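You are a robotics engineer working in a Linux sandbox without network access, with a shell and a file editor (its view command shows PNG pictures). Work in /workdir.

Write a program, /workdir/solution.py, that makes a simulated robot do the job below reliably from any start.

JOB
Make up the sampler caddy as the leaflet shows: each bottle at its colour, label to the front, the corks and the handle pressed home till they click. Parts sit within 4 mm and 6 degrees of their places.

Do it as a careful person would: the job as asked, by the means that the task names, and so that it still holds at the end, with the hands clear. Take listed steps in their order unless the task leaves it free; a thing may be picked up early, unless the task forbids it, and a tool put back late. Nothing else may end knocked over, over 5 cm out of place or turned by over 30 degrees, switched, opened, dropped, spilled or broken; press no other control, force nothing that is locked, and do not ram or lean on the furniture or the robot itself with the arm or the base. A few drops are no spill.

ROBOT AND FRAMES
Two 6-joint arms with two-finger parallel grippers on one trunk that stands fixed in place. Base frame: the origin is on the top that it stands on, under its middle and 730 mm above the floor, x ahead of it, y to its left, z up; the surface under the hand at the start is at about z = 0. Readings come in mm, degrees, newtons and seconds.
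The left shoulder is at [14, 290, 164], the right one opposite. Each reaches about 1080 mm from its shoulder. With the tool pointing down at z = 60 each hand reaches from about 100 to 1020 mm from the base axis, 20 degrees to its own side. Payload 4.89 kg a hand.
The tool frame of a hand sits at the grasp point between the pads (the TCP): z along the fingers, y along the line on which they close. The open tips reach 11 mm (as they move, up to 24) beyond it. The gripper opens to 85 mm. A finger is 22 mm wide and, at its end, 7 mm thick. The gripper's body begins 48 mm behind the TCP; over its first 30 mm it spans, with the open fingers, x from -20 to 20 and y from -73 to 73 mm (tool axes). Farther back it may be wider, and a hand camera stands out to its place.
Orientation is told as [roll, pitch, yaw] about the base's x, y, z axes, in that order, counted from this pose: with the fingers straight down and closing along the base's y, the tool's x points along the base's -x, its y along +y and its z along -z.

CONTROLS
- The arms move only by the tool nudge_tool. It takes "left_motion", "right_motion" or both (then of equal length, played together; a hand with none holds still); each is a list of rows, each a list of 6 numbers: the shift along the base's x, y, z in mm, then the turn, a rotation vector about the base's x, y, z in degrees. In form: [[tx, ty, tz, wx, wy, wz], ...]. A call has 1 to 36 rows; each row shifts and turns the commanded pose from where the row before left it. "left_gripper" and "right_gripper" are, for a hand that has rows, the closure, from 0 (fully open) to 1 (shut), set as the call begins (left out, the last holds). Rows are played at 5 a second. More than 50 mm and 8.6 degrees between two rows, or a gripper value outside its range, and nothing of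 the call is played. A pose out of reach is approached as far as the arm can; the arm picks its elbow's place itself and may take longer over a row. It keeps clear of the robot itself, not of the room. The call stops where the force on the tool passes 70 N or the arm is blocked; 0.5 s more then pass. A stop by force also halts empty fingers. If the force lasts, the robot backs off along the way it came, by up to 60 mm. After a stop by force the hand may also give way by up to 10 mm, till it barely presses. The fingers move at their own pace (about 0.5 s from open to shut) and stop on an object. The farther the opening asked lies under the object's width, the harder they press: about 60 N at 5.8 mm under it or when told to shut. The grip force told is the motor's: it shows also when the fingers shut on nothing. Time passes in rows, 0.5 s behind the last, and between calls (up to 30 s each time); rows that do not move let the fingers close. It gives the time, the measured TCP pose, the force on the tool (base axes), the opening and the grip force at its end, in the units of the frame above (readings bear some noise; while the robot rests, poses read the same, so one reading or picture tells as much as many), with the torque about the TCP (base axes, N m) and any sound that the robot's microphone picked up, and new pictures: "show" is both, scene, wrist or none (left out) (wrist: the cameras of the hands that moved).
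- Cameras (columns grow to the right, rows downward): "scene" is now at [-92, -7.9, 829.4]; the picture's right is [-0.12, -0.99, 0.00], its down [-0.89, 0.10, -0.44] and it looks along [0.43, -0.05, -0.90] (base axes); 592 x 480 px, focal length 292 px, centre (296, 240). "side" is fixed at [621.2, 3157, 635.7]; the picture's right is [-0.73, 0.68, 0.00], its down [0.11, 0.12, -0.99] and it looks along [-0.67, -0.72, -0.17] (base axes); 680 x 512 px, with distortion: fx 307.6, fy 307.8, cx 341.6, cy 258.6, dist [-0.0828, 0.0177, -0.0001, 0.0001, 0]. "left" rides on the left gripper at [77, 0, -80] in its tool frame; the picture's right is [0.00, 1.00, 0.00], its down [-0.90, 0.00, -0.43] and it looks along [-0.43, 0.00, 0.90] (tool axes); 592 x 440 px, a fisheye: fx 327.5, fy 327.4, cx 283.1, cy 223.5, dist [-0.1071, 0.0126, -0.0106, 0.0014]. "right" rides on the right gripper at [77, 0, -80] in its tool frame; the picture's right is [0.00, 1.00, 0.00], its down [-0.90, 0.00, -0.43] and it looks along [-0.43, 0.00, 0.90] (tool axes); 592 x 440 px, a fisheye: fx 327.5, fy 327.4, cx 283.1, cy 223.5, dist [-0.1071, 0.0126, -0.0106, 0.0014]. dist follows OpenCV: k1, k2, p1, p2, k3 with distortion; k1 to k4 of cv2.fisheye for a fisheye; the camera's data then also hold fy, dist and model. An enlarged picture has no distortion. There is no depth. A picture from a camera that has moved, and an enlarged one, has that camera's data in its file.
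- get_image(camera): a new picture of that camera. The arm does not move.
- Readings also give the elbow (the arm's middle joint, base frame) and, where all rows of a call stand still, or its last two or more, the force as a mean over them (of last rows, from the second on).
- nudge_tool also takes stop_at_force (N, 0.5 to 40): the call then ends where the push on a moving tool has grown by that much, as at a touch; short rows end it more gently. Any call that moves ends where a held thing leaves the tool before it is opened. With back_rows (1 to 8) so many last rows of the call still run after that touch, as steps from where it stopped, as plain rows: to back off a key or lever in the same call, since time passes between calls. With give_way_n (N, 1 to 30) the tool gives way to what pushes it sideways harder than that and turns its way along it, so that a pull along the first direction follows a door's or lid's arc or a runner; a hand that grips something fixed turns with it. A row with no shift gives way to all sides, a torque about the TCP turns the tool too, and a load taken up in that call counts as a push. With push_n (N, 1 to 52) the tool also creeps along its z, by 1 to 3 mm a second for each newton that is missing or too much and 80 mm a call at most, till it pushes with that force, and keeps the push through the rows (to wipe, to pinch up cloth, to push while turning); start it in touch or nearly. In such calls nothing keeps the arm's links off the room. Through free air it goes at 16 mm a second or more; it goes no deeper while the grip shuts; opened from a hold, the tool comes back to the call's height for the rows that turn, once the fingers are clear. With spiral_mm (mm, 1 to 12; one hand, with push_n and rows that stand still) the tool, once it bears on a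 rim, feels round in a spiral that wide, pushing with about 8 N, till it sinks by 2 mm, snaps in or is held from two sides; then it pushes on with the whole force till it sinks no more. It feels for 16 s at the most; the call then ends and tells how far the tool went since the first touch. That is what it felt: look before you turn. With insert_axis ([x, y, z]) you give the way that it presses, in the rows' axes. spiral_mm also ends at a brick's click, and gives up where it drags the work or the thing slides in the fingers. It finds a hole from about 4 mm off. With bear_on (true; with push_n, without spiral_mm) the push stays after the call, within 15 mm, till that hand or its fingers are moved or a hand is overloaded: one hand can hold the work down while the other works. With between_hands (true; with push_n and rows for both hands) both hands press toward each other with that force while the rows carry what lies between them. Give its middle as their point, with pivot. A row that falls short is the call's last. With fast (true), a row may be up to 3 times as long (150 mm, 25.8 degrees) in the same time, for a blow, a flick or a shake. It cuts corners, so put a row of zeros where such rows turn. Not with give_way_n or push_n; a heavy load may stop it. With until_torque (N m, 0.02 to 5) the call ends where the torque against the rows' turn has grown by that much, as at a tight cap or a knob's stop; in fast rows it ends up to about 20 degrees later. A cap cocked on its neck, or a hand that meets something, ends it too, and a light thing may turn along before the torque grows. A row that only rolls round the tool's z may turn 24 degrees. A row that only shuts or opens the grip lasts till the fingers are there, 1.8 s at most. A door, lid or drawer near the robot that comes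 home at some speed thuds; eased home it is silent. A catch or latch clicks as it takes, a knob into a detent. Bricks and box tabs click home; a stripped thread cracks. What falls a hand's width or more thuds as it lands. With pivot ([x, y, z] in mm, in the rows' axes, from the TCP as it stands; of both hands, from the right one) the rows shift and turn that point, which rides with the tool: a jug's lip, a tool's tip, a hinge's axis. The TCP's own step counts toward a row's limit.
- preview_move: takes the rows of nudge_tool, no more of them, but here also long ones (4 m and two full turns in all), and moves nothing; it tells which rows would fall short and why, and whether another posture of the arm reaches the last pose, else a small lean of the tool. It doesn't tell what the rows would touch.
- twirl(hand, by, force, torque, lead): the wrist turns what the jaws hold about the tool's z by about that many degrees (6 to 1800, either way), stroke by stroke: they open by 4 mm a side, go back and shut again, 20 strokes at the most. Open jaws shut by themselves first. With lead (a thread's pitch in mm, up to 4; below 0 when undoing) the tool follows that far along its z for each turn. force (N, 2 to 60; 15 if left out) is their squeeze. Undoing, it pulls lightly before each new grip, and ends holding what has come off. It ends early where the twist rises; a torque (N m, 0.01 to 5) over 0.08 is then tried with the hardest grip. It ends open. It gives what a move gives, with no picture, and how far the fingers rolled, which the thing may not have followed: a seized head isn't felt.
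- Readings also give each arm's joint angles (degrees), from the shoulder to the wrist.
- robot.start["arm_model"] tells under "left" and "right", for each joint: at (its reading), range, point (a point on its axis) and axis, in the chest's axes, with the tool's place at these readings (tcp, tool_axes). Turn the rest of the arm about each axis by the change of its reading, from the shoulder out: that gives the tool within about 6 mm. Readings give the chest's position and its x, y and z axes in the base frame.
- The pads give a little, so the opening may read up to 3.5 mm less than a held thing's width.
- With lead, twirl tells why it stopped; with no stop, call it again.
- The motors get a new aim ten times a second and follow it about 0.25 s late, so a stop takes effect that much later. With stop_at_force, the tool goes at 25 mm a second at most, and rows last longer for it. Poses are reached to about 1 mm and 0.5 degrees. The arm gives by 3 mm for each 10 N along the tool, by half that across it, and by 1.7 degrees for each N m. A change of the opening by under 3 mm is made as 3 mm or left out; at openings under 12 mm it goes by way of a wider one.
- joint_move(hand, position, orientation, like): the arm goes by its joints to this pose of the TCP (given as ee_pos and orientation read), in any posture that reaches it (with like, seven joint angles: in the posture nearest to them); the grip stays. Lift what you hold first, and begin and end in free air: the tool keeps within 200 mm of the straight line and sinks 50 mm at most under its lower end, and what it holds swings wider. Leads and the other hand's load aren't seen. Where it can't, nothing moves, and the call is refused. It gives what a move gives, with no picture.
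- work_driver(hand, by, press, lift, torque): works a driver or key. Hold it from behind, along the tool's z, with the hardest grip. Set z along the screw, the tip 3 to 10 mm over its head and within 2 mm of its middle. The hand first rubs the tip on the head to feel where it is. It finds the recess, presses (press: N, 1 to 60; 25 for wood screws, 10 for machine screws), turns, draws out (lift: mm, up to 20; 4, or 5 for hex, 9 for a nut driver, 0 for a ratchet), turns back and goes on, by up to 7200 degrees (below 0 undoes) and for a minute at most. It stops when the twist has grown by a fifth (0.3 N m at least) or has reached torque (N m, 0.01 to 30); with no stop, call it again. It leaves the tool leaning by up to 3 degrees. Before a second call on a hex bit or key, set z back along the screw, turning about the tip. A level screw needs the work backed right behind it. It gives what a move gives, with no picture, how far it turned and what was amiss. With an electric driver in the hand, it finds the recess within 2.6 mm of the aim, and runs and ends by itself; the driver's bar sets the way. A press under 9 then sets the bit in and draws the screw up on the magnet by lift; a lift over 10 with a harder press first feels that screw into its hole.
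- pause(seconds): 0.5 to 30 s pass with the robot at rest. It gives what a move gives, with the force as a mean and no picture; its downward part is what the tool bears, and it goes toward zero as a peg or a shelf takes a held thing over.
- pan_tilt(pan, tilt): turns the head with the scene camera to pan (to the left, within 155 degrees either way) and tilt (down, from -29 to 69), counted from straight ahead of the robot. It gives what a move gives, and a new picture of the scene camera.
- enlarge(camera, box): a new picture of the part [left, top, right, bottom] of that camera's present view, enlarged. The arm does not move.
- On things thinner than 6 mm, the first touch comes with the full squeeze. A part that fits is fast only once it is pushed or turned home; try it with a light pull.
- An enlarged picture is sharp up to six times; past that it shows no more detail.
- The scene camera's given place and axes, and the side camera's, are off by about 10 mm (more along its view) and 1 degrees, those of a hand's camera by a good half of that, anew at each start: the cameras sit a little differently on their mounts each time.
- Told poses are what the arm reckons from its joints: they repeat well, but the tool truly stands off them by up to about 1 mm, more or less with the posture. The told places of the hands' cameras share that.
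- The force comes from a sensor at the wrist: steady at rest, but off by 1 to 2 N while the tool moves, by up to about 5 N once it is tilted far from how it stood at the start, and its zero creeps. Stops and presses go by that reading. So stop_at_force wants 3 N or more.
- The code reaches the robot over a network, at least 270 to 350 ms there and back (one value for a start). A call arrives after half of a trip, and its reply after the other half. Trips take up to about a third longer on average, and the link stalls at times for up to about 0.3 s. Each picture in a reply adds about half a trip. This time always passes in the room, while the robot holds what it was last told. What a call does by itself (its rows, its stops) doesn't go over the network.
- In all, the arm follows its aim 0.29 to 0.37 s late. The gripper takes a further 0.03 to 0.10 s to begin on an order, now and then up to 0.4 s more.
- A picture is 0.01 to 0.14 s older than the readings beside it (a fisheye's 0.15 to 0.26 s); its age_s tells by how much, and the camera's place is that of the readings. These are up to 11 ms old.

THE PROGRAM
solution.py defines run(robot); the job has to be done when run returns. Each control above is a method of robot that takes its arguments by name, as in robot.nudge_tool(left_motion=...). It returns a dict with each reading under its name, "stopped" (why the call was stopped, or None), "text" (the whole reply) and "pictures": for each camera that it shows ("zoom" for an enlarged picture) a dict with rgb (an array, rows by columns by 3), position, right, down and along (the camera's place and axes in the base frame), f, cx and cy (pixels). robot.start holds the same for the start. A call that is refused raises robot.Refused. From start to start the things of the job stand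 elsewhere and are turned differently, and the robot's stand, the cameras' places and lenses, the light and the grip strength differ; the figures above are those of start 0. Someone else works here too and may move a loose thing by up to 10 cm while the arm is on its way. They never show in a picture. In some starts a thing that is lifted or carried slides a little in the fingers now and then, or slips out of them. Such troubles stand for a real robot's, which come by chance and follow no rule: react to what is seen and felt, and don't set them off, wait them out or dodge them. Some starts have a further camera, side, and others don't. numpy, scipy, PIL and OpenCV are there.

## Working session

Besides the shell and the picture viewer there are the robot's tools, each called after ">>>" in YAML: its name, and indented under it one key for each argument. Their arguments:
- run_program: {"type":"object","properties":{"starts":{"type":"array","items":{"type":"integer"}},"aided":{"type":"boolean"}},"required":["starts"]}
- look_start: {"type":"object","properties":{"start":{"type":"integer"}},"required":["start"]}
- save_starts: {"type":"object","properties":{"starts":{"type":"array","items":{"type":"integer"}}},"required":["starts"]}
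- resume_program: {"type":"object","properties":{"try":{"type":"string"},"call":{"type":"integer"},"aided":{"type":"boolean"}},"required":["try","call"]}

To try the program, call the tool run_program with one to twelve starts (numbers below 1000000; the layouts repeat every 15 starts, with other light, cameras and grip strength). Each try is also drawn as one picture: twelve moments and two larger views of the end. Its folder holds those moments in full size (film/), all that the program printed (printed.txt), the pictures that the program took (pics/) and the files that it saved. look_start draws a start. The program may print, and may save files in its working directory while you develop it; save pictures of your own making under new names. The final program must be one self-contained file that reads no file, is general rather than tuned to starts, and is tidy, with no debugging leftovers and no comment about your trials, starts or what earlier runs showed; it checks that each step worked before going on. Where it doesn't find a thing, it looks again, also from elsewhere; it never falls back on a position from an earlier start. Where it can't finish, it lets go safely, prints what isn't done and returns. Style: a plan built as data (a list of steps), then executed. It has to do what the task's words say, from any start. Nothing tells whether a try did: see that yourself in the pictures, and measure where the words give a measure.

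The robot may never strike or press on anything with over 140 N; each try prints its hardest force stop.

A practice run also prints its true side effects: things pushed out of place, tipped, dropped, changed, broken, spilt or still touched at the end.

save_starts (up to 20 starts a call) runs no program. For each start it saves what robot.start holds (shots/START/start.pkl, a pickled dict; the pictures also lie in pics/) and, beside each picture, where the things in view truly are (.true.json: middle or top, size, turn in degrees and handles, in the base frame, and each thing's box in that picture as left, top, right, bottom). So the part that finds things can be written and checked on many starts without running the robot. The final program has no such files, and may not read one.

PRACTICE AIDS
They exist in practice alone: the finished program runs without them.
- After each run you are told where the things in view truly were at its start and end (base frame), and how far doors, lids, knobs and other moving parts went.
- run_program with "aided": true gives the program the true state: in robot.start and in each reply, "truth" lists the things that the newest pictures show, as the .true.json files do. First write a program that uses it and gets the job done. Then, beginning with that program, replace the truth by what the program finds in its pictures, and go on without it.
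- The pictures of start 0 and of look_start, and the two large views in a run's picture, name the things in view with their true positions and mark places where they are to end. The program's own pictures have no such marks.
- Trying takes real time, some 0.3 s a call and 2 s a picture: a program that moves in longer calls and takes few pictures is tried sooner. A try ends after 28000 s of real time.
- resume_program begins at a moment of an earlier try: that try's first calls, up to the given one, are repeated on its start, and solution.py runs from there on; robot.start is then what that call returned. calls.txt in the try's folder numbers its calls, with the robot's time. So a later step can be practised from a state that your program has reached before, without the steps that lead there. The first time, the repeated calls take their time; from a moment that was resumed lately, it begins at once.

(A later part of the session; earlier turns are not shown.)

```bash
cd /workdir && cat src/55_scene.py
```

```text
# ---------------------------------------------------------------- what is where

TABLE, RACK_LENGTH = ((0, -560), (620, 560)), 230.0
SURVEY = [  # the camera's aim on the table, its distance, the tool's yaw and pitch
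    ((270, 130), 440, 0, 30), ((280, 290), 420, 55, -3), ((280, 290), 400, 130, -3), ((330, -60), 440, -20, 10),
    ((320, -270), 400, -90, 0), ((320, -330), 380, -30, 0), ((320, -330), 380, -130, 0)]
CALIBRATION = [(-130, 230, (0, 10, 20)), (-45, 310, (25, 15, 35)), (40, 220, (-10, 5, 20)), (125, 250, (15, 0, 30))]
PRINTED, SURE, SEEN, UNSURE = 0.2, 0.68, 0.55, 0.5


def camera_at(target, distance, yaw, pitch):
    """The tool pose at which the camera looks at target from that distance."""
    axes = pointing_down(yaw, pitch)
    return frame(target - axes @ (CAMERA[:3, 3] + distance * CAMERA[:3, 2]), axes)


class Scene:
    """Finds the parts with the hands' cameras and keeps track of them. One hand works at a time."""

    def __init__(self, robot):
        self.robot, self.hands, self.hand = robot, [Hand(robot, "left"), Hand(robot, "right")], None
        self.parts, self.caddy, self.bottle_for = [], None, {}
        self.overview, self.surveys, self.bare, self.refuted = [], 0, [], []

    def known(self):
        return [part for part in self.parts if not (part.missing or part.seat is not None and self.caddy.missing)]

    def use(self, hand):
        """Take the other hand out of this one's way."""
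        if self.hand is not hand:
            other = self.hands[hand is self.hands[0]]
            other.travel_to_any([other.stowed, other.ready][other.load is not None:])
            self.hand = hand

    def free_opening(self):
        return FULL_OPENING if self.hand.load is None else None

    def survey(self):
        """Whole pictures of the table, from other sides each time."""
        self.use(self.hands[0])
        views, swing = [], (0, 25, -25)[self.surveys % 3]
        self.surveys += 1
        for spot, distance, yaw, pitch in SURVEY:
            poses = [camera_at(np.r_[spot, 0], distance, yaw + change, pitch) for change in (swing, 0, -swing - 15)]
            poses = [shifted(pose, (0, 0, max(0, self.hand.safe_height(pose) - pose[2, 3]))) for pose in poses]
            with contextlib.suppress(Fault):
                self.hand.travel_to_any([pose for pose in poses if self.hand.strain(pose) < 5], self.free_opening())
                views.append(self.hand.look())
        if not views:
            raise Fault("the table cannot be looked at")
        return views

    def look_from_best(self, middle, distance, worth, points=None):
        """A picture of a spot from the reachable tool pose that is worth most."""
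        self.use(self.hands[0])
        hand, options = self.hand, []
        for extra, yaw, pitch in itertools.product((0, 70, 140), AROUND, (-20, -5, 10, 25, 40)):
            pose = camera_at(middle, distance + extra, yaw, pitch)
            if pose[2, 3] >= hand.safe_height(pose) and hand.strain(pose) < 8:
                way = np.abs(hand.posture(pose) - hand.posture(hand.pose)) @ (6, 1, 1, 2, 2, 2) / 1000
                options.append((hand.strain(pose) + way - worth(pose), pose))
        hand.travel_to_any([pose for _, pose in sorted(options, key=lambda pair: pair[0])[:30]], self.free_opening())
        return hand.look(points, 20)

    def look_round(self, middle, distance, points, count=3):
        """Pictures of a spot, from well apart."""
        views = []

        def worth(pose):
            ray = (pose @ CAMERA)[:3, 3] - middle
            novelty = min([40] + [angle_between(ray, view.camera()[:3, 3] - middle) for view in views])
            return novelty / 5 - abs(angle_between(ray, EZ) - 22) / 12 - np.linalg.norm(ray) / 150

        for _ in range(count):
            with contextlib.suppress(Fault):
                views.append(self.look_from_best(middle, distance, worth, points))
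        if len(views) < 2:
            raise Fault("there is no way to look from two sides")
        return views

    def doubts(self, part):
        return sum(name == part.name and np.linalg.norm(at - part.middle()) < 10 for name, at in self.refuted)

    def likeliest(self, found, count):
        """Of (merit, part) pairs, the best parts that stand in the place neither of a known one nor of each other."""
        chosen, discount = [], 0.7 if count > 1 else 1
        for merit, part in sorted(found, key=lambda pair: -pair[0] * discount ** self.doubts(pair[1])):
            twins = [other for other in self.known() + chosen if other.name == part.name and other.hand is None]
            gaps = [np.linalg.norm(part.middle() - twin.middle()) - (27 if part.sunk else 15) for twin in twins]
            if merit > 0.03 and min(gaps, default=1) > 0 and len(chosen) < count:
                print('   spot', part.name, '%.3f' % merit, part.middle(), part.pose[2, 2:], note_error(part))  # dev
                chosen.append(part)
        return chosen

    def spot(self, top, name, count):
        """The parts of this name that a top view suggests, standing as they were laid out; the likeliest first."""
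        found, known, tolerance = [], self.known(), 1 if self.hand.calibrated else 3.5
        for score, pose in top.candidates(name, 4 * max(count, KIT[name][1]) + 4):
            part = Part(name, pose)
            spin = 160 / np.abs(part.shape.points - part.kind.middle).max()
            search(top.views, part, [3, 3, 0, 0, 0, spin], known, 1.0)
            refine(top.views, [part], [(part, part.pose, [2, 2, 0.3, 0.05, 0.05, spin])], known, (1.2, 0.7))
            shown = support(top.views, part, known, (), tolerance) + weakest_side(top.views, part, known)
            found.append((score * shown / 2, part))
        found.sort(key=lambda pair: -pair[0])
        strays = [np.linalg.norm(part.middle() - found[0][1].middle()) > RACK_LENGTH for _, part in found]
        return self.likeliest([(merit * 0.6 ** stray, part) for (merit, part), stray in zip(found, strays)], count)

    def hunt(self, views, name, bounds, parts, count):
        """The likeliest among these parts and others of the name that lie anyhow within the bounds."""
        hunt, spin = Hunt(views, name), 120 / KIT[name][0].lever
        if name != "caddy":
            parts = parts + [Part(name, pose) for pose in hunt.candidates(*bounds, 8 * count)]
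        for part in parts:
            refine(views, [part], [(part, part.levelled(), [2] * 3 + [spin] * 3)], self.known(), (2, 1.2, 0.7, 0.4))
            part.rest(part.pose)
        scores = hunt.scores(np.array([part.pose[:3, :3] for part in parts]).reshape(-1, 3, 3),
                             np.array([part.middle() for part in parts]).reshape(-1, 3))
        merits = [score * weakest_side(views, part, self.known()) for score, part in zip(scores, parts)]
        return self.likeliest(zip(merits, parts), count)

    def suspects(self, name, near):
        """What may be the part, round where it was and then all over the table."""
        for local in (True, False)[near is None:]:
            views = self.look_round(np.r_[near, 20], 350, None, 5) if local else self.survey()
            bounds = (near - 210, near + 210) if local else TABLE
            standing = self.spot(TopView(views, *bounds), name, 3)
            yield from standing[:1]
            yield from self.hunt(views, name, bounds, standing[1:], 3)

    def inspect(self, suspect):
        """Measure a suspect's whole pose from close by. Gives how sure a find it is, and the part."""
        views, at = self.look_round(suspect.middle(), 230, suspect.points()), suspect.middle()
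        search(views, suspect, [4, 4, 4, 1, 1, 4], self.known())
        part, = self.hunt(views, suspect.name, (at[:2] - 12, at[:2] + 12), [suspect], 1) or [suspect]
        freedom = [(view.slack, np.eye(4), [0.7, 0.7, 0.3, 0.03, 0.03, 0.03]) for view in views]
        freedom += [(part, part.levelled(), [1, 1, 0.5] + [60 / part.kind.lever] * 3)]
        refine(views, [part], freedom, self.known())
        quality = weakest_side(views, part, self.known()) * 0.9 ** self.doubts(part)
        note_fit('inspect', views[-1], part, quality, self)  # dev
        if quality < SURE:
            self.refuted.append((part.name, at))
        return quality, part

    def seek(self, name, near):
        """Find a part, at best for sure."""
        finds = [(UNSURE, None)]
        for suspect in self.suspects(name, near):
            with contextlib.suppress(Fault):
                finds.append(self.inspect(suspect))
            if finds[-1][0] >= SURE:
                break
        part = max(finds, key=lambda find: find[0])[1]
        if part is None:
            raise Fault(f"the {name} cannot be found")
        return part

    def fetch(self, name):
        """A loose part of this name, its place known."""
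        loose = [part for part in self.parts if part.name == name and part.seat is None]
        missing = [part for part in loose if part.missing]
        if loose and not missing:
            return loose[0]
        found = self.seek(name, missing[0].middle()[:2] if missing else None)
        self.parts = [found] + [part for part in self.parts if part not in missing[:1]]
        self.mind_shoulders()
        return found

    def lose(self, part, why):
        part.missing = True
        raise Fault(f"the {part.name} {why}")

    def find_front(self, part):
        """Turn a part's pose so that its printed side is in front. Gives a close picture of that side."""
        def odds(side):
            detail, view = max(((print_detail(view, part, side, self.known()), view) for view in self.overview),
                               key=lambda pair: pair[0])
            faces_robot = (part.pose @ upright(0, 0, 0, side))[0, 1]
            return print_contrast(view, part, side) if detail > 0.2 else PRINTED * (0.7 + 0.3 * faces_robot)

        def worth(pose):
            return 30 * min(print_detail(Sight(self.hand, pose, self.hand.lens), part, side, self.known()), 0.45)

        print('   odds', part.name, np.array([odds(side) for side in part.kind.sides]))  # dev
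        for side in sorted(part.kind.sides, key=odds, reverse=True):
            view = self.look_from_best(part.middle(), 240, worth, part.points())
            if not self.fit_resting(view, part, 5, 0.5):
                self.lose(part, "is not where it was")
            print('   side', side, '%.2f %.2f' % (print_detail(view, part, side, self.known()), print_contrast(view, part, side)))  # dev
            if print_detail(view, part, side, self.known()) > 0.3 and print_contrast(view, part, side) > PRINTED:
                part.pose, part.blank = part.pose @ upright(0, 0, 0, side), False
                note_fit('front', view, part, 0, self)  # dev
                return view
        self.lose(part, "shows no print")

    def calibrate(self, hand):
        """Measure how the camera sits on the hand, from pictures of the caddy at several turns of the wrist."""
        self.use(hand)
        caddy, views = self.caddy, []
        middle = apply(caddy.pose, (0, 0, 60))
        azimuth, before = hand.posture(camera_at(middle, 250, 0, 0))[0], caddy.pose
        for spin, distance, pitches in CALIBRATION:
            poses = [camera_at(middle, distance + more, azimuth + spin, pitch) for more in (0, 60) for pitch in pitches]
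            poses = [pose for pose in poses if pose[2, 3] > hand.safe_height(pose) - 25]
            with contextlib.suppress(Fault):
                hand.travel_to_any(sorted(poses, key=lambda pose: round(min(hand.strain(pose), 99))), FULL_OPENING)
                views.append(hand.look(caddy.points(), 25))
        caddy.pose = on_table(caddy.pose)
        for view in views:
            align(view, caddy, self.known())
        freedom = [(caddy, caddy.pose, [8, 8, 0.2, 0.05, 0.05, 3]), (hand.mount, np.eye(4), [5, 5, 5, 0.6, 0.6, 0.6])]
        freedom += [(view.slack, np.eye(4), [0.3, 0.3, 0.3, 0.05, 0.05, 0.05]) for view in views]
        refine(views, [caddy], freedom, self.known(), (1.5, 1.5, 1, 0.5, 0.3, 0.2))
        print('mount', untwist(hand.mount.pose), np.array([support([v], caddy, self.known(), (0, 1)) for v in views]))  # dev
        if len(views) < 3 or min(support([view], caddy, self.known(), (0, 1)) for view in views) < SEEN:
            hand.mount.pose, caddy.pose = np.eye(4), before
            hand.handicap *= 3
            self.lose(caddy, "does not look the same from all sides")
        hand.calibrated, hand.white = True, white_of(views)
        self.overview += views
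        self.follow_caddy()

    def find_caddy(self):
        self.parts, self.overview = [], self.survey()
        self.parts = self.spot(TopView(self.overview, *TABLE), "caddy", 1)
        if not self.parts:
            raise Fault("the caddy cannot be found")
        self.caddy = self.parts[0]
        self.calibrate(self.hand)

    def read_colours(self):
        """Find the caddy's front, and match the bottles to the fields of its strip in the order of their hues."""
        self.regain_caddy()
        hues = [hue(shade) for shade in chroma(print_colours(self.find_front(self.caddy), self.caddy, 0))]
        bottles = sorted((name for name in KIT if KIT[name][0] is BOTTLE), key=lambda name: hue(KIT[name][3]))
        self.bottle_for = {CELLS[k]: name for k, name in zip(np.argsort(hues), bottles)}
        print('   hues', np.array(hues), self.bottle_for)  # dev

    def take_stock(self):
        top = TopView([view for view in self.overview if view.lens.fisheye is not None], *TABLE)
        self.bare = top.bare_spots()
        for name, (kind, count, *_) in KIT.items():
            if kind is not CADDY:
                self.parts += self.spot(top, name, count)
        places = np.array([part.pose[:2, 3] for part in self.parts])
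        across = np.linalg.svd(places - places.mean(0))[2][1]
        for hand in self.hands:
            hand.room = upright(*places.mean(0), 0, wrap(heading(across), 180))
        self.mind_shoulders()
        print('   room', self.hand.room[:2, 3], heading(self.hand.room[:, 0]), self.hands[0].swing_limit)  # dev

    def mind_shoulders(self):
        for hand in self.hands:
            hand.keep_clear_of(np.vstack([part.points() for part in self.parts]))

    def regain_caddy(self):
        """If the caddy has gone missing, find it again, with all that is in it."""
        caddy, before, hand = self.caddy, self.caddy.pose, self.hand
        for suspect in self.suspects("caddy", caddy.middle()[:2]) if caddy.missing else ():
            caddy.pose = on_table(suspect.pose) @ upright(0, 0, 0, 180 * (suspect.pose[:3, 0] @ before[:3, 0] < 0))
            caddy.missing = False
            self.follow_caddy()
            with contextlib.suppress(Fault):
                self.find_front(caddy)
                break
            caddy.pose, caddy.missing = before, True
        if caddy.missing:
            raise Fault("the caddy cannot be found")
        self.follow_caddy()
        self.use(hand)

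    def follow_caddy(self):
        for part in self.parts:
            if part.seat is not None:
                part.pose = self.caddy.pose @ part.seat

    def best_fit(self, view, part, poses, sigma, axes, spreads=(0.8, 0.4, 0.25)):
        """Leave a part at that one of these poses which the picture bears out best; the first has a head start."""
        fits = []
        for pose in poses:
            part.pose = pose
            refine([view], [part], [(part, pose, sigma)], self.known(), spreads)
            fits.append((support([view], part, self.known(), axes), part.pose))
        quality, part.pose = fits[int(np.argmax([fit[0] + 0.1 * (k == 0) for k, fit in enumerate(fits)]))]
        if len(poses) > 2: print('     fits', ' '.join('%02d' % (100 * f[0]) for f in fits))  # dev
        return quality

    def fit_resting(self, view, part, reach, needed):
        """Correct a resting part's place by up to reach. False if the picture does not show it there."""
        before, spin = part.pose, 0 if part.kind is CORK and part.stands() else reach * 0.6
        search([view], part, [reach, reach, 0, 0, 0, spin], self.known())
        freedom = [(part, part.pose, [3, 3, 0.1, 0.03, 0.03, 0.01 + spin]),
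                   (view.slack, np.eye(4), [0.05, 0.05, 0.4, 0.02, 0.02, 0.02])]
        refine([view], [part], freedom, self.known())
        quality = support([view], part, self.known(), () if part.sunk else (0, 1), 0.8)
        note_fit('rest', view, part, quality, self, before)  # dev
        if quality < needed:
            part.pose = before
        return quality >= needed

    def track_caddy(self, view, reach, axes=(0, 1)):
        """Keep to the caddy's pose unless the picture shows that it has moved. False if it is not seen nearby."""
        caddy, before = self.caddy, self.caddy.pose
        search([view], caddy, [reach, reach, 0, 0, 0, reach * 0.6], self.known())
        self.best_fit(view, caddy, [before, caddy.pose], [0.6, 0.6, 0.1, 0.03, 0.03, 0.4], (0, 1), (1.2, 0.6, 0.3, 0.2))
        self.follow_caddy()
        yokes = [part for part in self.parts if part.kind is YOKE and part.seat is not None]
        quality = max([support([view], caddy, self.known(), axes, 0.8)]
                      + [support([view], yoke, self.known(), axes, 1.5) for yoke in yokes])
        note_fit('track', view, caddy, quality, self, before)  # dev
        if quality < SEEN:
            caddy.pose = before
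            self.follow_caddy()
        return quality >= SEEN

    def fit_held(self, view, part, knocked=False):
        """Keep to the pose that a part was taken in, unless the picture shows that it has slid or turned."""
        before, hand = part.pose, part.hand
        sigma = [0.35, 0.5, 0.35, 0.7, 0.3, 1]
        if part.kind is BOTTLE and part.stands() and not part.blank:
            part.hold(hand, part.pose @ upright(0, 0, 0, bottle_spin(view, part)))
        if part.kind is HANDLE:
            legs = [apply(part.world(), [(x, -22, PIN), (x, 22, PIN)]) for x in (-PIN_X, PIN_X)]
            close = hand.look(max(legs, key=lambda leg: leg[0] @ hand.pose[:3, 0]), 10)
            rolls = [before @ part.pivot @ twist([0, 0, 0, roll, 0, 0]) @ inverse(part.pivot)
                     for roll in sorted(range(-12, 13), key=abs)]
            self.best_fit(close, part, rolls, [0.35, 0.5, 0.35, 0.5, 0.3, 0.5], (3,))
            note_fit('roll', close, part, 0, self, before)  # dev
            sigma[3] = 0.3
        rises = 1.5 * (round(part.slid() / 1.5) - np.arange(18))
        slides = [shifted(part.pose, rise * view.tool[2, :3]) for rise in sorted(rises, key=abs)]
        quality = self.best_fit(view, part, slides, sigma, (0, 2, 4))
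        part.hold(hand, part.pose)
        if knocked or quality < 0.45:
            poses = [part.pose]
            for start in (before, part.pose):
                part.pose = start
                search([view], part, [5, 0.6, 5, 1, 12, 2], self.known())
                refine([view], [part], [(part, part.pose, [2, 0.4, 2, 0.5, 2, 1])], self.known())
                poses.append(part.pose)
            quality = self.best_fit(view, part, poses, sigma, (0, 2, 4))
            part.hold(hand, part.pose)
        note_fit('held', view, part, quality, self, before)  # dev
```

```bash
cd /workdir && cat src/40_hand.py src/52_hunt.py
```

```text
# ---------------------------------------------------------------- the arms

UPPER_ARM, FOREARM, SIDE_OFFSET, WRIST_LINK, TOOL_LENGTH = 425.0, 392.0, 134.0, 100.0, 242.0
FULL_SPAN, FULL_OPENING, CLEAR_HEIGHT, OVER_LEAFLET = 806.0, 85.0, 172.0, 280.0
SHOULDER_REACH, SHOULDER_WIDTH, UNDER_SHOULDER, WRIST_RADIUS = 222.0, 72.0, 95.0, 75.0
LONGEST_ROW, LEAST_REACH = (49.5, 8.5), 50.0
TO_LEAFLET, TO_WALL, TO_SIDE_WALL = 170.0, 300.0, 555.0
HAND_CORNERS = np.vstack([lattice((-11, 11), (-20, 20), (24,)), lattice((-45, 102), (-45, 45), (-60, -115))])


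class Fault(Exception):
    """Something went wrong that another try may mend."""


def between(a, b, share):
    axes = Rotation.from_rotvec(share * Rotation.from_matrix(b[:3, :3] @ a[:3, :3].T).as_rotvec()).as_matrix()
    return frame(a[:3, 3] + share * (b[:3, 3] - a[:3, 3]), axes @ a[:3, :3])


def row(a, b):
    return np.r_[b[:3, 3] - a[:3, 3], Rotation.from_matrix(b[:3, :3] @ a[:3, :3].T).as_rotvec(degrees=True)]


def apart(a, b):
    """Distance and angle between two poses."""
    step = row(a, b)
    return np.linalg.norm(step[:3]), np.linalg.norm(step[3:])


def in_steps(start, end, step, angle):
    """Evenly spaced poses up to end, no farther apart than step (mm) and angle."""
    count = int(np.max(np.divide(apart(start, end), (step, angle)))) + 1
    return [between(start, end, (k + 1) / count) for k in range(count)]


def other_side(hypotenuse, side):
    return np.sqrt(max(hypotenuse ** 2 - side ** 2, 1))


def paced(curve, step):
    """Poses along curve(0..1), one a row, that start and end gently."""
    shares = np.linspace(0, 1, 31)
    poses = [curve(share) for share in shares]
    lengths = np.r_[0, np.cumsum([np.max(np.divide(apart(a, b), (step, 7.5))) for a, b in zip(poses, poses[1:])])]
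    if lengths[-1] < 1e-3:
        return []
    speeds = [0.4, 0.45, 0.15] if lengths[-1] < 1 else [0.3, 0.7] + [1] * int(lengths[-1] - 1) + [0.7, 0.35, 0.1, 0]
    if sum(speeds) < lengths[-1]:
        speeds.insert(2, 1)
    return [curve(np.interp(at, lengths, shares)) for at in np.cumsum(speeds) / sum(speeds) * lengths[-1]]


def line(start, end, step):
    return paced(lambda share: between(start, end, share), step)


class Hand:
    """An arm with its gripper and camera. A posture is azimuth, reach, TCP height, pitch, roll and spin."""

    def __init__(self, robot, name):
        self.robot, self.name, self.side = robot, name, 1 if name == "left" else -1
        self.elbow_back, self.elbow_out, self.handicap = (120, 180, 0) if name == "left" else (15, 55, 6)
        self.base = np.add(robot.start["chest position"], robot.start["arm_model"][name]["point"][0])
        self.lens, self.mount = Lens(robot.start["pictures"][name]), Body()
        self.calibrated, self.white = False, np.zeros(2)
        self.heard, self.load, self.clearance = [], None, CLEAR_HEIGHT
        self.room, self.swing_limit = frame((300, 0, 0)), 10.0
        self.ready = self.pose_at(np.array([-5.0 * self.side, 385, 520, 0, 0, 0]))
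        self.stowed = self.pose_at(np.array([-45.0 * self.side, 150, 1030, -90, 45 * self.side, 0]))
        self.read(robot.start)
        self.aim = self.pose

    def read(self, reply):
        axes = Rotation.from_euler("xyz", reply[self.name + "_orientation"], degrees=True).as_matrix() @ DOWN
        self.pose = frame(reply[self.name + "_ee_pos"], axes)
        self.opening, self.force = reply[self.name + "_width"], np.array(reply[self.name + "_wrist_force"])
        self.reply = reply
        self.heard += [str(reply["heard"])] if reply.get("heard") else []

    def heard_click(self):
        return any("snap" in sound or "click" in sound for sound in self.heard)

    def posture(self, pose):
        wrist = pose[:3, 3] - TOOL_LENGTH * pose[:3, 2] - self.base
        reach = other_side(np.linalg.norm(wrist[:2]), SIDE_OFFSET)
        azimuth = heading(wrist) + self.side * heading((reach, SIDE_OFFSET))
        angles = Rotation.from_matrix(turn(EZ, -azimuth) @ pose[:3, :3] @ DOWN).as_euler("YXZ", degrees=True)
        return np.r_[azimuth, reach, pose[2, 3], angles]

    def pose_at(self, posture):
        swing = turn(EZ, posture[0])
        axes = swing @ Rotation.from_euler("YXZ", posture[3:], degrees=True).as_matrix() @ DOWN
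        position = self.base + swing @ (posture[1], -self.side * SIDE_OFFSET, 0) + TOOL_LENGTH * axes[:, 2]
        return frame(np.r_[position[:2], posture[2]], axes)

    def forearm_end(self, posture):
        """Where the forearm ends, outward and upward from the shoulder."""
        pitch, roll = np.radians(posture[3:5])
        height = posture[2] + TOOL_LENGTH * np.cos(pitch) * np.cos(roll) - self.base[2]
        return np.array([posture[1] - WRIST_LINK * np.cos(pitch), height + WRIST_LINK * np.sin(pitch)])

    def wrist_points(self, pose):
        """Points along the housings that lie across the forearm's end."""
        posture = self.posture(pose)
        outward, upward = self.forearm_end(posture)
        across = lattice((outward,), np.linspace(0, -self.side * SIDE_OFFSET, 4), (upward,))
        return self.base + across @ turn(EZ, posture[0]).T

    def most_back(self, azimuth):
        """How far the elbow may lie behind the shoulder before it nears what is beside the robot."""
        return min(self.elbow_out / max(-self.side * np.sin(np.radians(azimuth)), 0.01), UPPER_ARM)

    def strain(self, pose):
        """A cost for poses that stretch or crowd the arm, or bring it near to the room, the leaflet or a bottle."""
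        posture = self.posture(pose)
        end = self.forearm_end(posture)
        span = np.linalg.norm(end)
        if not 170 < span < FULL_SPAN - 3 or abs(posture[5]) > 165 or abs(posture[4]) > 55 or abs(posture[0]) > 150:
            return np.inf
        bend = np.arccos((UPPER_ARM ** 2 + span ** 2 - FOREARM ** 2) / (2 * UPPER_ARM * span))
        slope = np.radians(heading(end)) + bend
        back = max(0, -UPPER_ARM * np.cos(slope))
        if back > self.most_back(posture[0]) or posture[1] < LEAST_REACH:
            return np.inf
        tool = (apply(pose, [(0, 0, -60), (0, 0, -150), (0, 0, -TOOL_LENGTH), (65, 0, -85)]) - self.base)
        tool = tool @ turn(EZ, posture[0]) + (0, self.side * SIDE_OFFSET, 0)
        upper_arm = np.array([np.cos(slope), 0, np.sin(slope)])
        gaps = np.linalg.norm(tool - np.outer(np.clip(tool @ upper_arm, 0, UPPER_ARM), upper_arm), axis=1)
        joints = [apply(pose, (0, 0, -TOOL_LENGTH - 50)), self.base + turn(EZ, posture[0]) @ (end[0], 0, end[1])]
        depth, leftward, height = apply(inverse(self.room), np.vstack([joints, apply(pose, HAND_CORNERS)])).T
        excess = [(back - 120) / self.elbow_back, (span - 785) / 25, (145 - gaps.min()) / 15,
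                  (abs(posture[5]) - 150) / 12, self.side * posture[0] - self.swing_limit,
                  (depth.max() - TO_WALL) / 7, (-leftward.min() - TO_SIDE_WALL) / 7,
                  (np.minimum(1.5 * (depth - TO_LEAFLET), OVER_LEAFLET) - height).max() / 20]
        return float(np.square(np.maximum(excess, 0)).sum())

    def keep_clear_of(self, points):
        """The shoulder juts out on the inner side: it may swing outward only till it nears one of these points."""
        offsets = (points[points[:, 2] > UNDER_SHOULDER] - self.base) @ (1, self.side * 1j, 0)
        offsets = offsets[np.abs(offsets) < SHOULDER_REACH]
        limits = np.angle(offsets) + np.arccos(np.minimum(SHOULDER_WIDTH / np.abs(offsets), 1))
        self.swing_limit = np.degrees(limits.min(initial=np.pi / 2))

    def leg(self, start, end):
        """A curve between two postures: a chord that neither nears the base nor leaves the arm's reach."""
        ends = [posture[1] * np.exp(1j * np.radians(posture[0])) for posture in (start, end)]

        def curve(share):
            posture, point = start + share * (end - start), ends[0] + share * (ends[1] - ends[0])
            posture[:2] = np.angle(point, deg=True), max(abs(point), min(start[1], end[1]))
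            outward, upward = self.forearm_end(posture)
            back = self.most_back(posture[0])
            nearest = other_side(FOREARM, upward - other_side(UPPER_ARM, back)) - back
            posture[1] += np.clip(outward, nearest, other_side(FULL_SPAN - 3, upward)) - outward
            return self.pose_at(posture)
        return curve

    def safe_height(self, pose, load=None):
        """The TCP's height at which the hand, so turned, and its load (points, tool frame) pass over all parts."""
        if load is None:
            load = np.zeros((1, 3)) if self.load is None else apply(self.load.pose, self.load.shape.points)
        under_wrist = self.wrist_points(pose)[0, 2] - WRIST_RADIUS - pose[2, 3]
        return self.clearance - min((np.vstack([HAND_CORNERS, load]) @ pose[2, :3]).min(), under_wrist)

    def route(self, start, target, load=None):
        """Poses, one a row: up, across and down."""
        distance, angle = apart(start, target)
        if distance < 25 and angle < 20:
            return line(start, target, 30) + [target]
        height = max(max(self.safe_height(pose, load), min(pose[2, 3], OVER_LEAFLET)) for pose in (start, target))
        first, last = self.posture(start), self.posture(target)
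        stops = [first] + [np.r_[p[:2], max(p[2], height), p[3:]] for p in (first, last)] + [last]
        return [pose for a, b in zip(stops, stops[1:]) for pose in paced(self.leg(a, b), 42)] or [target]

    def rows(self, poses):
        return {self.name + "_motion": [row(a, b).tolist() for a, b in zip([self.aim] + poses, poses)]}

    def reaches(self, poses):
        """Ask the robot whether it can follow these poses."""
        poses = [poses[k] for k in np.unique(np.linspace(0, len(poses) - 1, 36).round().astype(int))]
        try:
            text = self.robot.preview_move(**self.rows(poses))["text"]
            if "every row is in reach" not in text: print('   PREVIEW', text[:330].replace(chr(10), ' '))  # dev
            return "every row is in reach" in text
        except self.robot.Refused:
            return False

    def play(self, poses, opening=None, **options):
        """Drive the tool through poses, one a row. False if it did not get to the last."""
        if opening is not None:
            options[self.name + "_gripper"] = float(np.clip(1 - opening / FULL_OPENING, 0, 1))
        poses = [pose for a, b in zip([self.aim] + poses, poses) for pose in in_steps(a, b, *LONGEST_ROW)]
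        for first in range(0, len(poses), 36):
            chunk = poses[first:first + 36]
            self.read(self.robot.nudge_tool(**self.rows(chunk), **options))
            note_call(self, chunk, options)  # dev
            distance, angle = apart(self.pose, chunk[-1])
            self.aim = self.pose if self.reply["stopped"] or distance > 1.3 or angle > 0.8 else chunk[-1]
            if self.reply["stopped"] or distance > 8:
                return False
        return True

    def fingers(self, opening):
        self.play([self.aim], opening)

    def move(self, target, step=30, opening=None):
        return self.play(line(self.aim, target, step) + [target], opening)

    def creep(self, stages, force):
        """Go through (pose, mm a row) stages. False if the tool met something on the way."""
        poses = [self.aim]
        for target, step in stages:
            poses += in_steps(poses[-1], target, step, 2)
        return self.play(poses[1:], stop_at_force=force)

    def push(self, force, rows, **options):
        """Bear down with this force. The arm gives under it, so its aim ends up below the tool."""
        self.play([self.aim] * rows, push_n=force, insert_axis=[0, 0, -1], **options)
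        self.aim = shifted(self.pose, (0, 0, 0 if self.reply["stopped"] else -0.3 * max(self.force[2], 0)))

    def settle(self, target):
        """Go to a pose close by as exactly as the arm can."""
        for _ in range(3):
            self.move(target)
            error = np.abs(row(self.pose, target))
            if error[:2].max() < 0.65 and error[2] < 1.5 and error[3:].max() < 0.45:
                return
            self.aim = self.pose

    def rise(self, distance):
        self.move(shifted(self.aim, (0, 0, max(distance, 0))), 10)

    def travel(self, target, opening=None, lift=0):
        """Go to a pose over the tops of the parts, after easing straight up by lift."""
        if opening is not None and opening > self.opening + 3 and self.aim[2, 3] < self.safe_height(self.aim) - 15:
            self.travel(shifted(self.aim, (0, 0, self.safe_height(self.aim) - self.aim[2, 3])))
        start = shifted(self.aim, (0, 0, lift))
        if not self.play(line(self.aim, start, 10)[:-3] + self.route(start, target), opening):
            raise Fault(f"the {self.name} hand did not get through: {self.reply['stopped']}")

    def travel_to_any(self, poses, opening=None, lift=0):
        """Go to the first of these poses that the robot says it can reach, from here or else from the ready pose."""
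        poses = [pose for pose in poses if self.strain(pose) < np.inf]
        for pose in poses:
            if self.reaches(self.route(shifted(self.aim, (0, 0, lift)), pose)):
                return self.travel(pose, opening, lift)
        if not poses or not self.get_ready(lift):
            raise Fault(f"the {self.name} hand cannot get there")
        return self.travel_to_any(poses, opening)

    def get_ready(self, lift=0):
        """Go to the pose from which all ways are open. False if the hand is there already."""
        if apart(self.aim, self.ready)[0] < 10:
            return False
        self.travel(self.ready, lift=lift)
        return True

    def approach(self, target, opening=None, lift=0):
        """Travel to above a pose and feel the way down to it. False if something is in the way."""
        drop = max(0, self.safe_height(target) - target[2, 3])
        self.travel(shifted(target, (0, 0, drop)), opening, lift)
        return drop == 0 or self.creep([(target, 5), (target, 5)], 5)

    def look(self, points=None, margin=12):
        """A picture, enlarged round these points (base frame) if they leave room for that."""
        box = None
        if points is not None:
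            pixels = self.lens.pixels(apply(inverse(self.pose @ CAMERA @ self.mount.pose), points))
            pixels = np.clip(pixels, 0, self.lens.size - 1)
            half = max(np.ptp(pixels, axis=0).max() / 2 + margin, 50)
            if half < 190:
                middle = np.clip((pixels.min(0) + pixels.max(0)) / 2, half, self.lens.size - 1 - half)
                box = [int(v) for v in np.r_[middle - half, middle + half]]
        if box is None:
            picture = self.robot.get_image(camera=self.name)
        else:
            picture = self.robot.enlarge(camera=self.name, box=box)
        view = View(picture["pictures"]["zoom" if box else self.name], self)
        note_view(view, picture)  # dev
        return view


class Hunt:
    """Finds a part that may lie anyhow: many random poses are scored against the pictures, and the best bred on."""

    def __init__(self, views, name):
        self.views, self.random = views, np.random.default_rng(0)
        self.kind, _, *tint = KIT[name]
        shape, middle = self.kind.shape, self.kind.middle
        plain = np.flatnonzero(~shape.facing.any(1))
        some = plain[np.linspace(0, len(plain) - 1, 36).astype(int)]
        self.points = (shape.points + shape.corners * shape.radii[:, None] - middle)[some]
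        self.spans, self.radii = unit(shape.spans[some]), (shape.radii * ~shape.corners.any(1))[some]
        self.cores, self.masks = self.kind.cores - middle, [uncovered(view) for view in views]
        self.paints = np.multiply([likeness(shades_of(view) - view.hand.white, tint) for view in views], self.masks)
        self.fields = np.multiply([edge_field(view.log) * ridges(view.log) for view in views], self.masks)

    @staticmethod
    def lookup(image, pixels):
        return image[np.clip(pixels.imag, 0, len(image) - 1).astype(int),
                     np.clip(pixels.real, 0, image.shape[1] - 1).astype(int)]

    @staticmethod
    def project(view, axes, middles, points):
        """Where these points of each pose lie in the picture, as complex numbers, and how many pixels a mm is."""
        back = inverse(view.camera())
        local = (points @ (back[:3, :3] @ axes).transpose(0, 2, 1) + apply(back, middles)[:, None]).astype(np.float32)
        return (view.lens.pixels(local) + 0.5) @ (1, 1j), view.lens.focal[0] / np.maximum(local[..., 2], 50)

    def colour(self, axes, middles, points):
        """For each pose, how well these points show the part's colour, and in how many pictures they lie."""
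        paint, count = 0, 0
        for view, image, mask in zip(self.views, self.paints, self.masks):
            pixels = self.project(view, axes, middles, points)[0]
            paint, count = paint + self.lookup(image, pixels).mean(1), count + self.lookup(mask, pixels).mean(1)
        return paint / np.maximum(count, 3), np.maximum(count, 3)

    def scores(self, axes, middles, blur=1.0, stride=1):
        """How well the pictures show the part's edges, to within blur (mm), and its colour."""
        total, chunks = np.zeros(len(axes)), np.array_split(np.arange(len(axes)), len(axes) // 2000 + 1)
        points, spans, radii = self.points[::stride], self.spans[::stride], self.radii[::stride]
        for view, field in zip(self.views, self.fields):
            sigma = max(1, blur * view.lens.focal[0] / view.camera()[2, 3])
            field = cv2.GaussianBlur(np.dstack([field.real, field.imag]), (0, 0), sigma) @ (1, 1j) * 2.5 * sigma
            field /= np.maximum(np.abs(field), 1)
            for some in chunks:
                pixels, scale = self.project(view, axes[some], middles[some], points)
                along = self.project(view, axes[some], middles[some], points + spans)[0] - pixels
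                normals = 1j * along / (np.abs(along) + 1e-6)
                total[some] += (self.lookup(field, pixels + normals * radii * scale) * normals.conj() ** 2).real.mean(1)
        colour, count = np.hstack([self.colour(axes[some], middles[some], self.cores) for some in chunks])
        sunk = np.maximum(0, -2 - middles[:, 2] - (axes[:, 2] @ self.points.T).min(1))
        return total / count * np.minimum(colour + 0.15, 0.8) - 0.02 * sunk

    def guesses(self, low, high, count):
        """Poses that are about square to the table or lean about a level edge, and have the colour in place."""
        random, n = self.random, 12 * count
        lean = np.where(random.random(n) < 0.5, random.normal(0, 3, n), random.uniform(-45, 45, n))
        turns = Rotation.from_euler("xz", np.c_[lean, random.uniform(0, 360, n)], degrees=True)
        axes = turns.as_matrix() @ Rotation.create_group("O").as_matrix()[random.integers(24, size=n)]
        ground = random.uniform(0, np.where(random.random(n) < 0.8, 25, 150))
        middles = np.c_[random.uniform(low, high, (n, 2)), ground - (axes[:, 2] @ self.points.T).min(1)]
        best = np.argsort(-self.colour(axes, middles, self.cores[[0, -1]])[0].clip(0, 0.7) - 0.1 * random.random(n))
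        return axes[best[:count]], middles[best[:count]]

    @staticmethod
    def distinct(axes, middles, scores, cell, count):
        """The best poses, no two of which have their middles in the same cell."""
        order = np.argsort(-scores)
        first = np.unique(np.floor(middles[order] / cell), axis=0, return_index=True)[1]
        best = order[np.sort(first)[:count]]
        return axes[best], middles[best]

    def candidates(self, low, high, count):
        """The likeliest poses within these bounds."""
        size, rounds = 2 + self.kind.lever / 20, 2 + int(np.prod(np.subtract(high, low)) / 22000)
        axes, middles = map(np.concatenate, zip(*[self.guesses(low, high, 15000) for _ in range(rounds)]))
        scores = self.scores(axes, middles, size, 2)
        for share, kept, brood in ((1, 2500, 16), (0.7, 800, 30), (0.45, 300, 60), (0.3, 100, 120), (0.18, 60, 150)):
            axes, middles = self.distinct(axes, middles, scores, 2 * size, kept)
            steps = self.random.normal(0, share * size, (len(axes), brood, 6)) * (np.arange(brood) > 0)[:, None]
            steps, parents = steps.reshape(-1, 6), np.repeat(np.arange(len(axes)), brood)
            axes = Rotation.from_rotvec(steps[:, 3:] * 1.3 / self.kind.lever).as_matrix() @ axes[parents]
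            middles = middles[parents] + steps[:, :3]
            scores = self.scores(axes, middles, max(share * size, 1))
            best = scores.reshape(-1, brood).argmax(1) + np.arange(0, len(scores), brood)
            axes, middles, scores = axes[best], middles[best], scores[best]
        return [frame(middle - turned @ self.kind.middle, turned)
                for turned, middle in zip(*self.distinct(axes, middles, scores, 3 * size, count))]
```

```bash
cd /workdir && cat src/30_parts.py; cat x_fumble2.py pf.sh
```

```text
# ---------------------------------------------------------------- the parts (origin under the middle, front to -y)

PITCH, FLOOR, WALL, POST, PIN_X = 47.1, 8.0, 44.8, 112.0, 100.65
BOTTLE_HEIGHT, SHOULDER, YOKE_THICK, STEM, PIN, BOARD = 135.0, 88.0, 5.8, 14.7, 19.5, 8.0
CELLS = [k * PITCH for k in (-1.5, -0.5, 0.5, 1.5)]


def caddy_shape():
    shape = Shape(6)
    length, width, inner, gap, groove, depth = 109.5, 29.95, 91.8, 21.4, 3.12, 3.4
    for k in (-1, 1):
        shape.path([(k * length, -width, POST), (k * length, width, POST),
                    (k * inner, width, POST), (k * inner, -width, POST)], closed=True)
        shape.ring((k * PIN_X, 0, POST), 4.63, count=12)
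        shape.solid((k * inner, -width, 0), (k * length, width, POST))
        shape.solid((-inner, k * (gap + depth), 0), (inner, k * width, WALL))
        shape.line((k * length, -width, 3), (k * length, width, 3))
        shape.line((-length, k * width, 3), (length, k * width, 3))
        shape.line((k * inner, -gap, FLOOR), (k * inner, gap, FLOOR))
        shape.line((-inner, k * width, WALL), (inner, k * width, WALL))
        for j in (-1, 1):
            shape.line((k * length, j * width, 3), (k * length, j * width, POST))
            shape.line((k * inner, j * width, WALL), (k * inner, j * width, POST))
        ends = [-inner, -PITCH - groove, -PITCH + groove, -groove, groove, PITCH - groove, PITCH + groove, inner]
        for a, b in zip(ends[::2], ends[1::2]):
            shape.line((a, k * gap, WALL), (b, k * gap, WALL))
            shape.line((a, k * gap, FLOOR), (b, k * gap, FLOOR))
            shape.solid((a, k * gap, 0), (b, k * width, WALL))
        for x in (-PITCH, 0, PITCH):
            shape.path([(x - groove, k * gap, WALL), (x - groove, k * (gap + depth), WALL),
                        (x + groove, k * (gap + depth), WALL), (x + groove, k * gap, WALL)])
    shape.solid((-inner, -width, 0), (inner, width, FLOOR))
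    return shape


def divider_shape():
    shape = Shape(6, 1)
    shape.box((-2.43, -23.6, 1.5), (2.43, 23.6, 58.5), 0.3)
    for k in (-1, 1):
        shape.line((-2.2, k * 22.3, 58.5), (2.2, k * 22.3, 58.5), facing=(0, k, 0))
    shape.solid((-2.4, -23.5, 3), (2.4, 23.5, 58.4))
    return shape


def bottle_shape():
    shape = Shape(6, fringe=6)
    shape.box((-17.4, -17.4, 6), (17.4, 17.4, SHOULDER), 2, above=20)
    shape.box((-20.1, -20.1, 0), (20.1, 20.1, 90), 4.5, above=20)
    shape.solid((-16.9, -16.9, 6), (16.9, 16.9, 87.5))
    shape.rod((0, 0, 103), (0, 0, 133), 10.5, solid=False)
    shape.ring((0, 0, BOTTLE_HEIGHT + 0.2), 8.45, count=16)
    shape.ring((0, 0, BOTTLE_HEIGHT + 0.2), 9.0, count=16)
    shape.spacing = 3
    for x in (-15, 15):
        shape.line((x, -20.4, 41.4), (x, -20.4, 83.2), facing=-EY)
    for z in (41.4, 46.3, 74.3, 83.2):
        shape.line((-15, -20.4, z), (15, -20.4, z), facing=-EY)
    return shape


def yoke_shape():
    shape = Shape(8)
    shape.box((-109.5, -21, 0), (109.5, 21, YOKE_THICK), 0.3)
    shape.solid((-109.5, -21, 0), (109.5, 21, YOKE_THICK))
    for x in CELLS:
        shape.ring((x, 0, YOKE_THICK), 12.25)
    for k in (-1, 1):
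        shape.ring((k * PIN_X, 0, YOKE_THICK), 5.5, count=12)
    return shape


def cork_shape():
    shape = Shape(4)
    shape.ring((0, 0, 27), 13.4, count=24)
    shape.ring((0, 0, 26), 14.4, count=24)
    shape.ring((0, 0, STEM), 14.4, count=24)
    shape.rod((0, 0, STEM), (0, 0, 26), 14.4)
    shape.rod((0, 0, 2), (0, 0, STEM), 7)
    return shape


def handle_shape():
    shape, height, bend = Shape(6), 94.5, 16
    shape.rod((-41, 0, height), (41, 0, height), 9.9)
    for k in (-1, 1):
        shape.ring((k * 45.15, 0, height), 7.4, axis=EX, count=12)
        shape.rod((k * 47, 0, height), (k * (PIN_X - bend), 0, height), 3.85)
        arc = [(k * (PIN_X - bend + bend * np.sin(a)), 0, height - bend + bend * np.cos(a))
               for a in np.linspace(0, np.pi / 2, 5)]
        for a, b in zip(arc, arc[1:]):
            shape.rod(a, b, 3.85)
        shape.rod((k * PIN_X, 0, PIN + 8), (k * PIN_X, 0, height - bend), 3.85)
        shape.rod((k * PIN_X, 0, 4), (k * PIN_X, 0, PIN), 3.9)
        shape.rod((k * PIN_X, 0, PIN), (k * PIN_X, 0, PIN + 4.8), 7.95)
        shape.ring((k * PIN_X, 0, PIN + 4.8), 7.95, count=40)
    return shape


def lattice(xs, ys, zs):
    return np.array(list(itertools.product(xs, ys, zs)), float)


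def rolled(axis, angle, height):
    """A stance: turned about the middle of the foot, which ends up at this height."""
    return frame((0, 0, height), turn(axis, angle))


@dataclass(eq=False)
class Kind:
    """What all parts of one kind share, in a part's own frame."""
    shape: Shape
    height: float
    cores: np.ndarray         # points that show its colour
    laid_out: float = 0.0     # the height of its foot in its rack or on its board
    racked: float = 0.0       # how much of it its rack hides
    prints: tuple = ()        # patches of its front, each in another colour than the next
    sides: tuple = ()         # turns that bring another side, alike but for the print, to the front
    symmetry: tuple = (0,)    # turns that leave it the same
    reversible: bool = False  # whether it is the same upside down
    entry: float = 0.0        # the height over the table at which it enters its seat
    grip: tuple = ()          # standing: its width, the height of the finger tips, the tool's yaws
    pinches: tuple = ()       # fallen: the closing line, its width, a point and how far the tips go beyond that
    halfway: tuple = ()       # stances in which it can be left on its way to standing

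    def __post_init__(self):
        self.middle = np.array([0, 0, self.height / 2])
        self.lever = np.linalg.norm(self.shape.points - self.middle, axis=1).max()
        self.flips = [np.eye(4), rolled(EX, 180, self.height)][:1 + self.reversible]


AROUND = tuple(range(0, 360, 30))
CADDY = Kind(caddy_shape(), POST, lattice((-104, -97, 97, 104), (-25.5, 25.5), (POST,)), sides=(0, 180),
             prints=[lattice((x - 12, x + 12), (-30,), (19, 24, 29)) for x in CELLS])
DIVIDER = Kind(divider_shape(), 58.0, lattice((0,), (-18, 0, 18), (55,)), laid_out=BOARD, racked=16.0,
               symmetry=(0, 180), reversible=True, entry=WALL, grip=(5.0, 45.0, (90, -90)),
               pinches=[(EX, 5.0, (0, 0, 29), -13), (EY, 48.0, (0, 0, 15), 12), (EY, 48.0, (0, 0, 43), 12),
                        (EZ, 58.0, (0, -12, 29), 12), (EZ, 58.0, (0, 12, 29), 12)],
               halfway=[rolled(EX, angle, 24) for angle in (-90, 90)])
BOTTLE = Kind(bottle_shape(), BOTTLE_HEIGHT, lattice((-13, 13), (-13, -6, 6, 13), (82,)), laid_out=BOARD,
              sides=(0, 90, 180, 270), entry=66.0, grip=(21.0, 107.0, (90, 70, 110, 45, 135)),
              prints=[lattice((-10, 0, 10), (-20.4,), (78, 79.5)), lattice((-11, 11), (-20.4,), (57, 63, 69)),
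                      lattice((-2, 0, 2), (-20.4,), (60, 62, 64))],
              pinches=[(axis, 40.2, (0, 0, z), 12) for axis in (EX, EY) for z in (65, 45)])
YOKE = Kind(yoke_shape(), YOKE_THICK, lattice((-90, -PITCH, 0, PITCH, 90), (-14, 0, 14), (YOKE_THICK,)), laid_out=16.0,
            symmetry=(0, 180), reversible=True, entry=FLOOR + BOTTLE_HEIGHT, grip=(42.0, -3.0, (0, 180)),
            pinches=[(EY, 42.0, (0, 0, 3), 6)])
CORK = Kind(cork_shape(), 27.0, lattice((-7, 7), (-7, 7), (24,)), laid_out=9.3, racked=STEM - 0.5,
            symmetry=AROUND, entry=FLOOR + BOTTLE_HEIGHT, grip=(28.6, STEM + 1.5, AROUND),
            pinches=[(turn(EZ, spin) @ EX, 28.6, (0, 0, 24), 6) for spin in range(0, 180, 15)],
            halfway=[rolled(turn(EZ, spin) @ EX, 90, 14.4) for spin in AROUND])
HANDLE = Kind(handle_shape(), 104.5, lattice((-38, -19, 0, 19, 38), (0,), (90.5, 98.5)), laid_out=8.5, racked=PIN - 0.5,
              symmetry=(0, 180), entry=POST + YOKE_THICK, grip=(19.8, 82.5, (0, 180)),
              pinches=[(EY, 19.8, (0, 0, 94.5), 12), (EX, 7.7, (-PIN_X, 0, 62), 10), (EX, 7.7, (PIN_X, 0, 62), 10)])

# name: kind, count, palest and deepest shade as (red - green, yellow - blue) in log units against the table
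KIT = {
    "caddy": (CADDY, 1, (-0.2, -0.55), (-0.9, -1.42)),
    "yoke": (YOKE, 1, (0.14, 0.85), (0.19, 1.5)),
    "handle": (HANDLE, 1, (0.2, 0.19), (0.48, 0.66)),
    "lemon bottle": (BOTTLE, 1, (0.01, 0.2), (0.03, 0.9)),
    "pistachio bottle": (BOTTLE, 1, (-0.05, 0.11), (-0.16, 0.33)),
    "aniseed bottle": (BOTTLE, 1, (-0.12, -0.12), (-0.65, -0.58)),
    "melon bottle": (BOTTLE, 1, (0.22, 0.32), (0.5, 0.98)),
    "cork": (CORK, 4, (0.15, 0.12), (0.4, 0.48)),
    "divider": (DIVIDER, 3, (0.12, 0.27), (0.29, 0.6)),
}


class Part(Body):
    """A part at rest (fits turn it about level axes), held, or in its seat (a pose in the caddy's frame)."""

    def __init__(self, name, pose):
        self.name, self.kind = name, KIT[name][0]
        super().__init__(self.kind.shape)
        self.seat, self.home, self.width, self.missing, self.clicked = None, pose, 0.0, False, False
        self.blank, self.taken = bool(self.kind.sides), None
        self.rest(pose)

    def rest(self, pose):
        """Take on this pose, the right way up."""
        kind = self.kind
        pose = max((pose @ flip for flip in kind.flips), key=lambda flipped: flipped[2, 2])
        self.pose, self.pivot = pose, frame(kind.middle, pose[:3, :3].T @ on_table(pose)[:3, :3])
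        self.sunk = kind.racked * (self.stands() and abs(pose[2, 3] - kind.laid_out) < 3)

    def levelled(self):
        """Its pose, made level if it is nearly so."""
        if angle_between(self.pose[:3, 2], EZ) > 150 / self.kind.lever:
            return self.pose
        return frame(self.middle() - self.kind.middle, on_table(self.pose)[:3, :3])

    def hold(self, hand, pose):
        """From now on the pose counts from this hand's tool frame, and fits turn it about the pads' middle."""
        self.hand, self.pose, self.pivot, self.sunk = hand, pose, inverse(pose) @ frame((0, 0, 12)), 0.0
        hand.load = self

    def slid(self):
        """How much lower the held part seems to hang than when it was taken."""
        return max(0, (self.taken - self.pose)[:3, 3] @ self.hand.pose[2, :3])

    def leave(self, pose):
        self.hand.load = None
        self.hand, self.pose, self.pivot = None, pose, np.eye(4)

    def world(self):
        return self.pose if self.hand is None else self.hand.pose @ self.pose

    def points(self):
        return apply(self.world(), self.shape.points)

    def middle(self):
        return apply(self.world(), self.kind.middle)

    def ground(self):
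        """How low the fingers may go beside it."""
        return min(self.pose[2, 3], BOARD) + 0.8 if self.stands() else self.points()[:, 2].min()

    def stands(self):
        return self.world()[2, 2] > 0.9

# practice only: let go of some parts on their way to exercise the recovery
DROPS = dict(divider=3, bottle=2, cork=0, yoke=0, handle=0)
del PLAN[10:]
_pick = Job.pick; _play = Hand.play
def pick(self, part, seats):
    goal = _pick(self, part, seats)
    if not hasattr(self, 'rng'):
        self.rng = np.random.default_rng(int(abs(self.caddy.pose[0, 3]) * 1000)); self.fumbled = []
    key = part.name.split()[-1]
    if part.stands() and self.fumbled.count(key) < DROPS[key] and self.rng.random() < (1 if key in ('yoke', 'handle') else 0.6):
        self.fumbled.append(key); part.hand.fumble = int(self.rng.integers(5, 17))
    return goal
def play(self, poses, opening=None, **options):
    n = self.__dict__.pop('fumble', 0)
    if not n: return _play(self, poses, opening, **options)
    n = min(n, len(poses) - 3)
    k = twist(np.random.default_rng(n).normal(0, 1, 6) * [0, 0, 0, 2, 5, 0]); _play(self, poses[:n - 1] + [poses[n - 1] @ k]); _play(self, [p @ k for p in poses[n:n + 3]], self.load.width + 6)
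    print('FUMBLE', self.load.name, n, self.pose[:3, 3])
    self.rise(30)
    raise Fault('fumbled')
Job.pick = pick; Hand.play = play
_run2 = run
def run(robot):
    import builtins; P = builtins.print; lines = []
    builtins.print = lambda *a: lines.append(' '.join(map(str, a)))
    try: _run2(robot)
    finally:
        builtins.print = P; open('full.txt', 'w').write('\n'.join(lines)); P(lines[-1][:100])
#!/bin/bash
# pf.sh RUN FROM_PATTERN NLINES [width]
awk -v p="$2" '$0~p{f=1} f' runs/$1/full.txt | grep -v 'NEW PLACE\|     fits\|PREVIEW\|   spot' | sed 's/stopped in row/row/; s/; the commanded pose is now the measured one//; s/it sank and bears again, or is held from two sides/SANK/; s/  */ /g; s/vs truth/vt/' | head -$3 | cut -c1-${4:-150}
```

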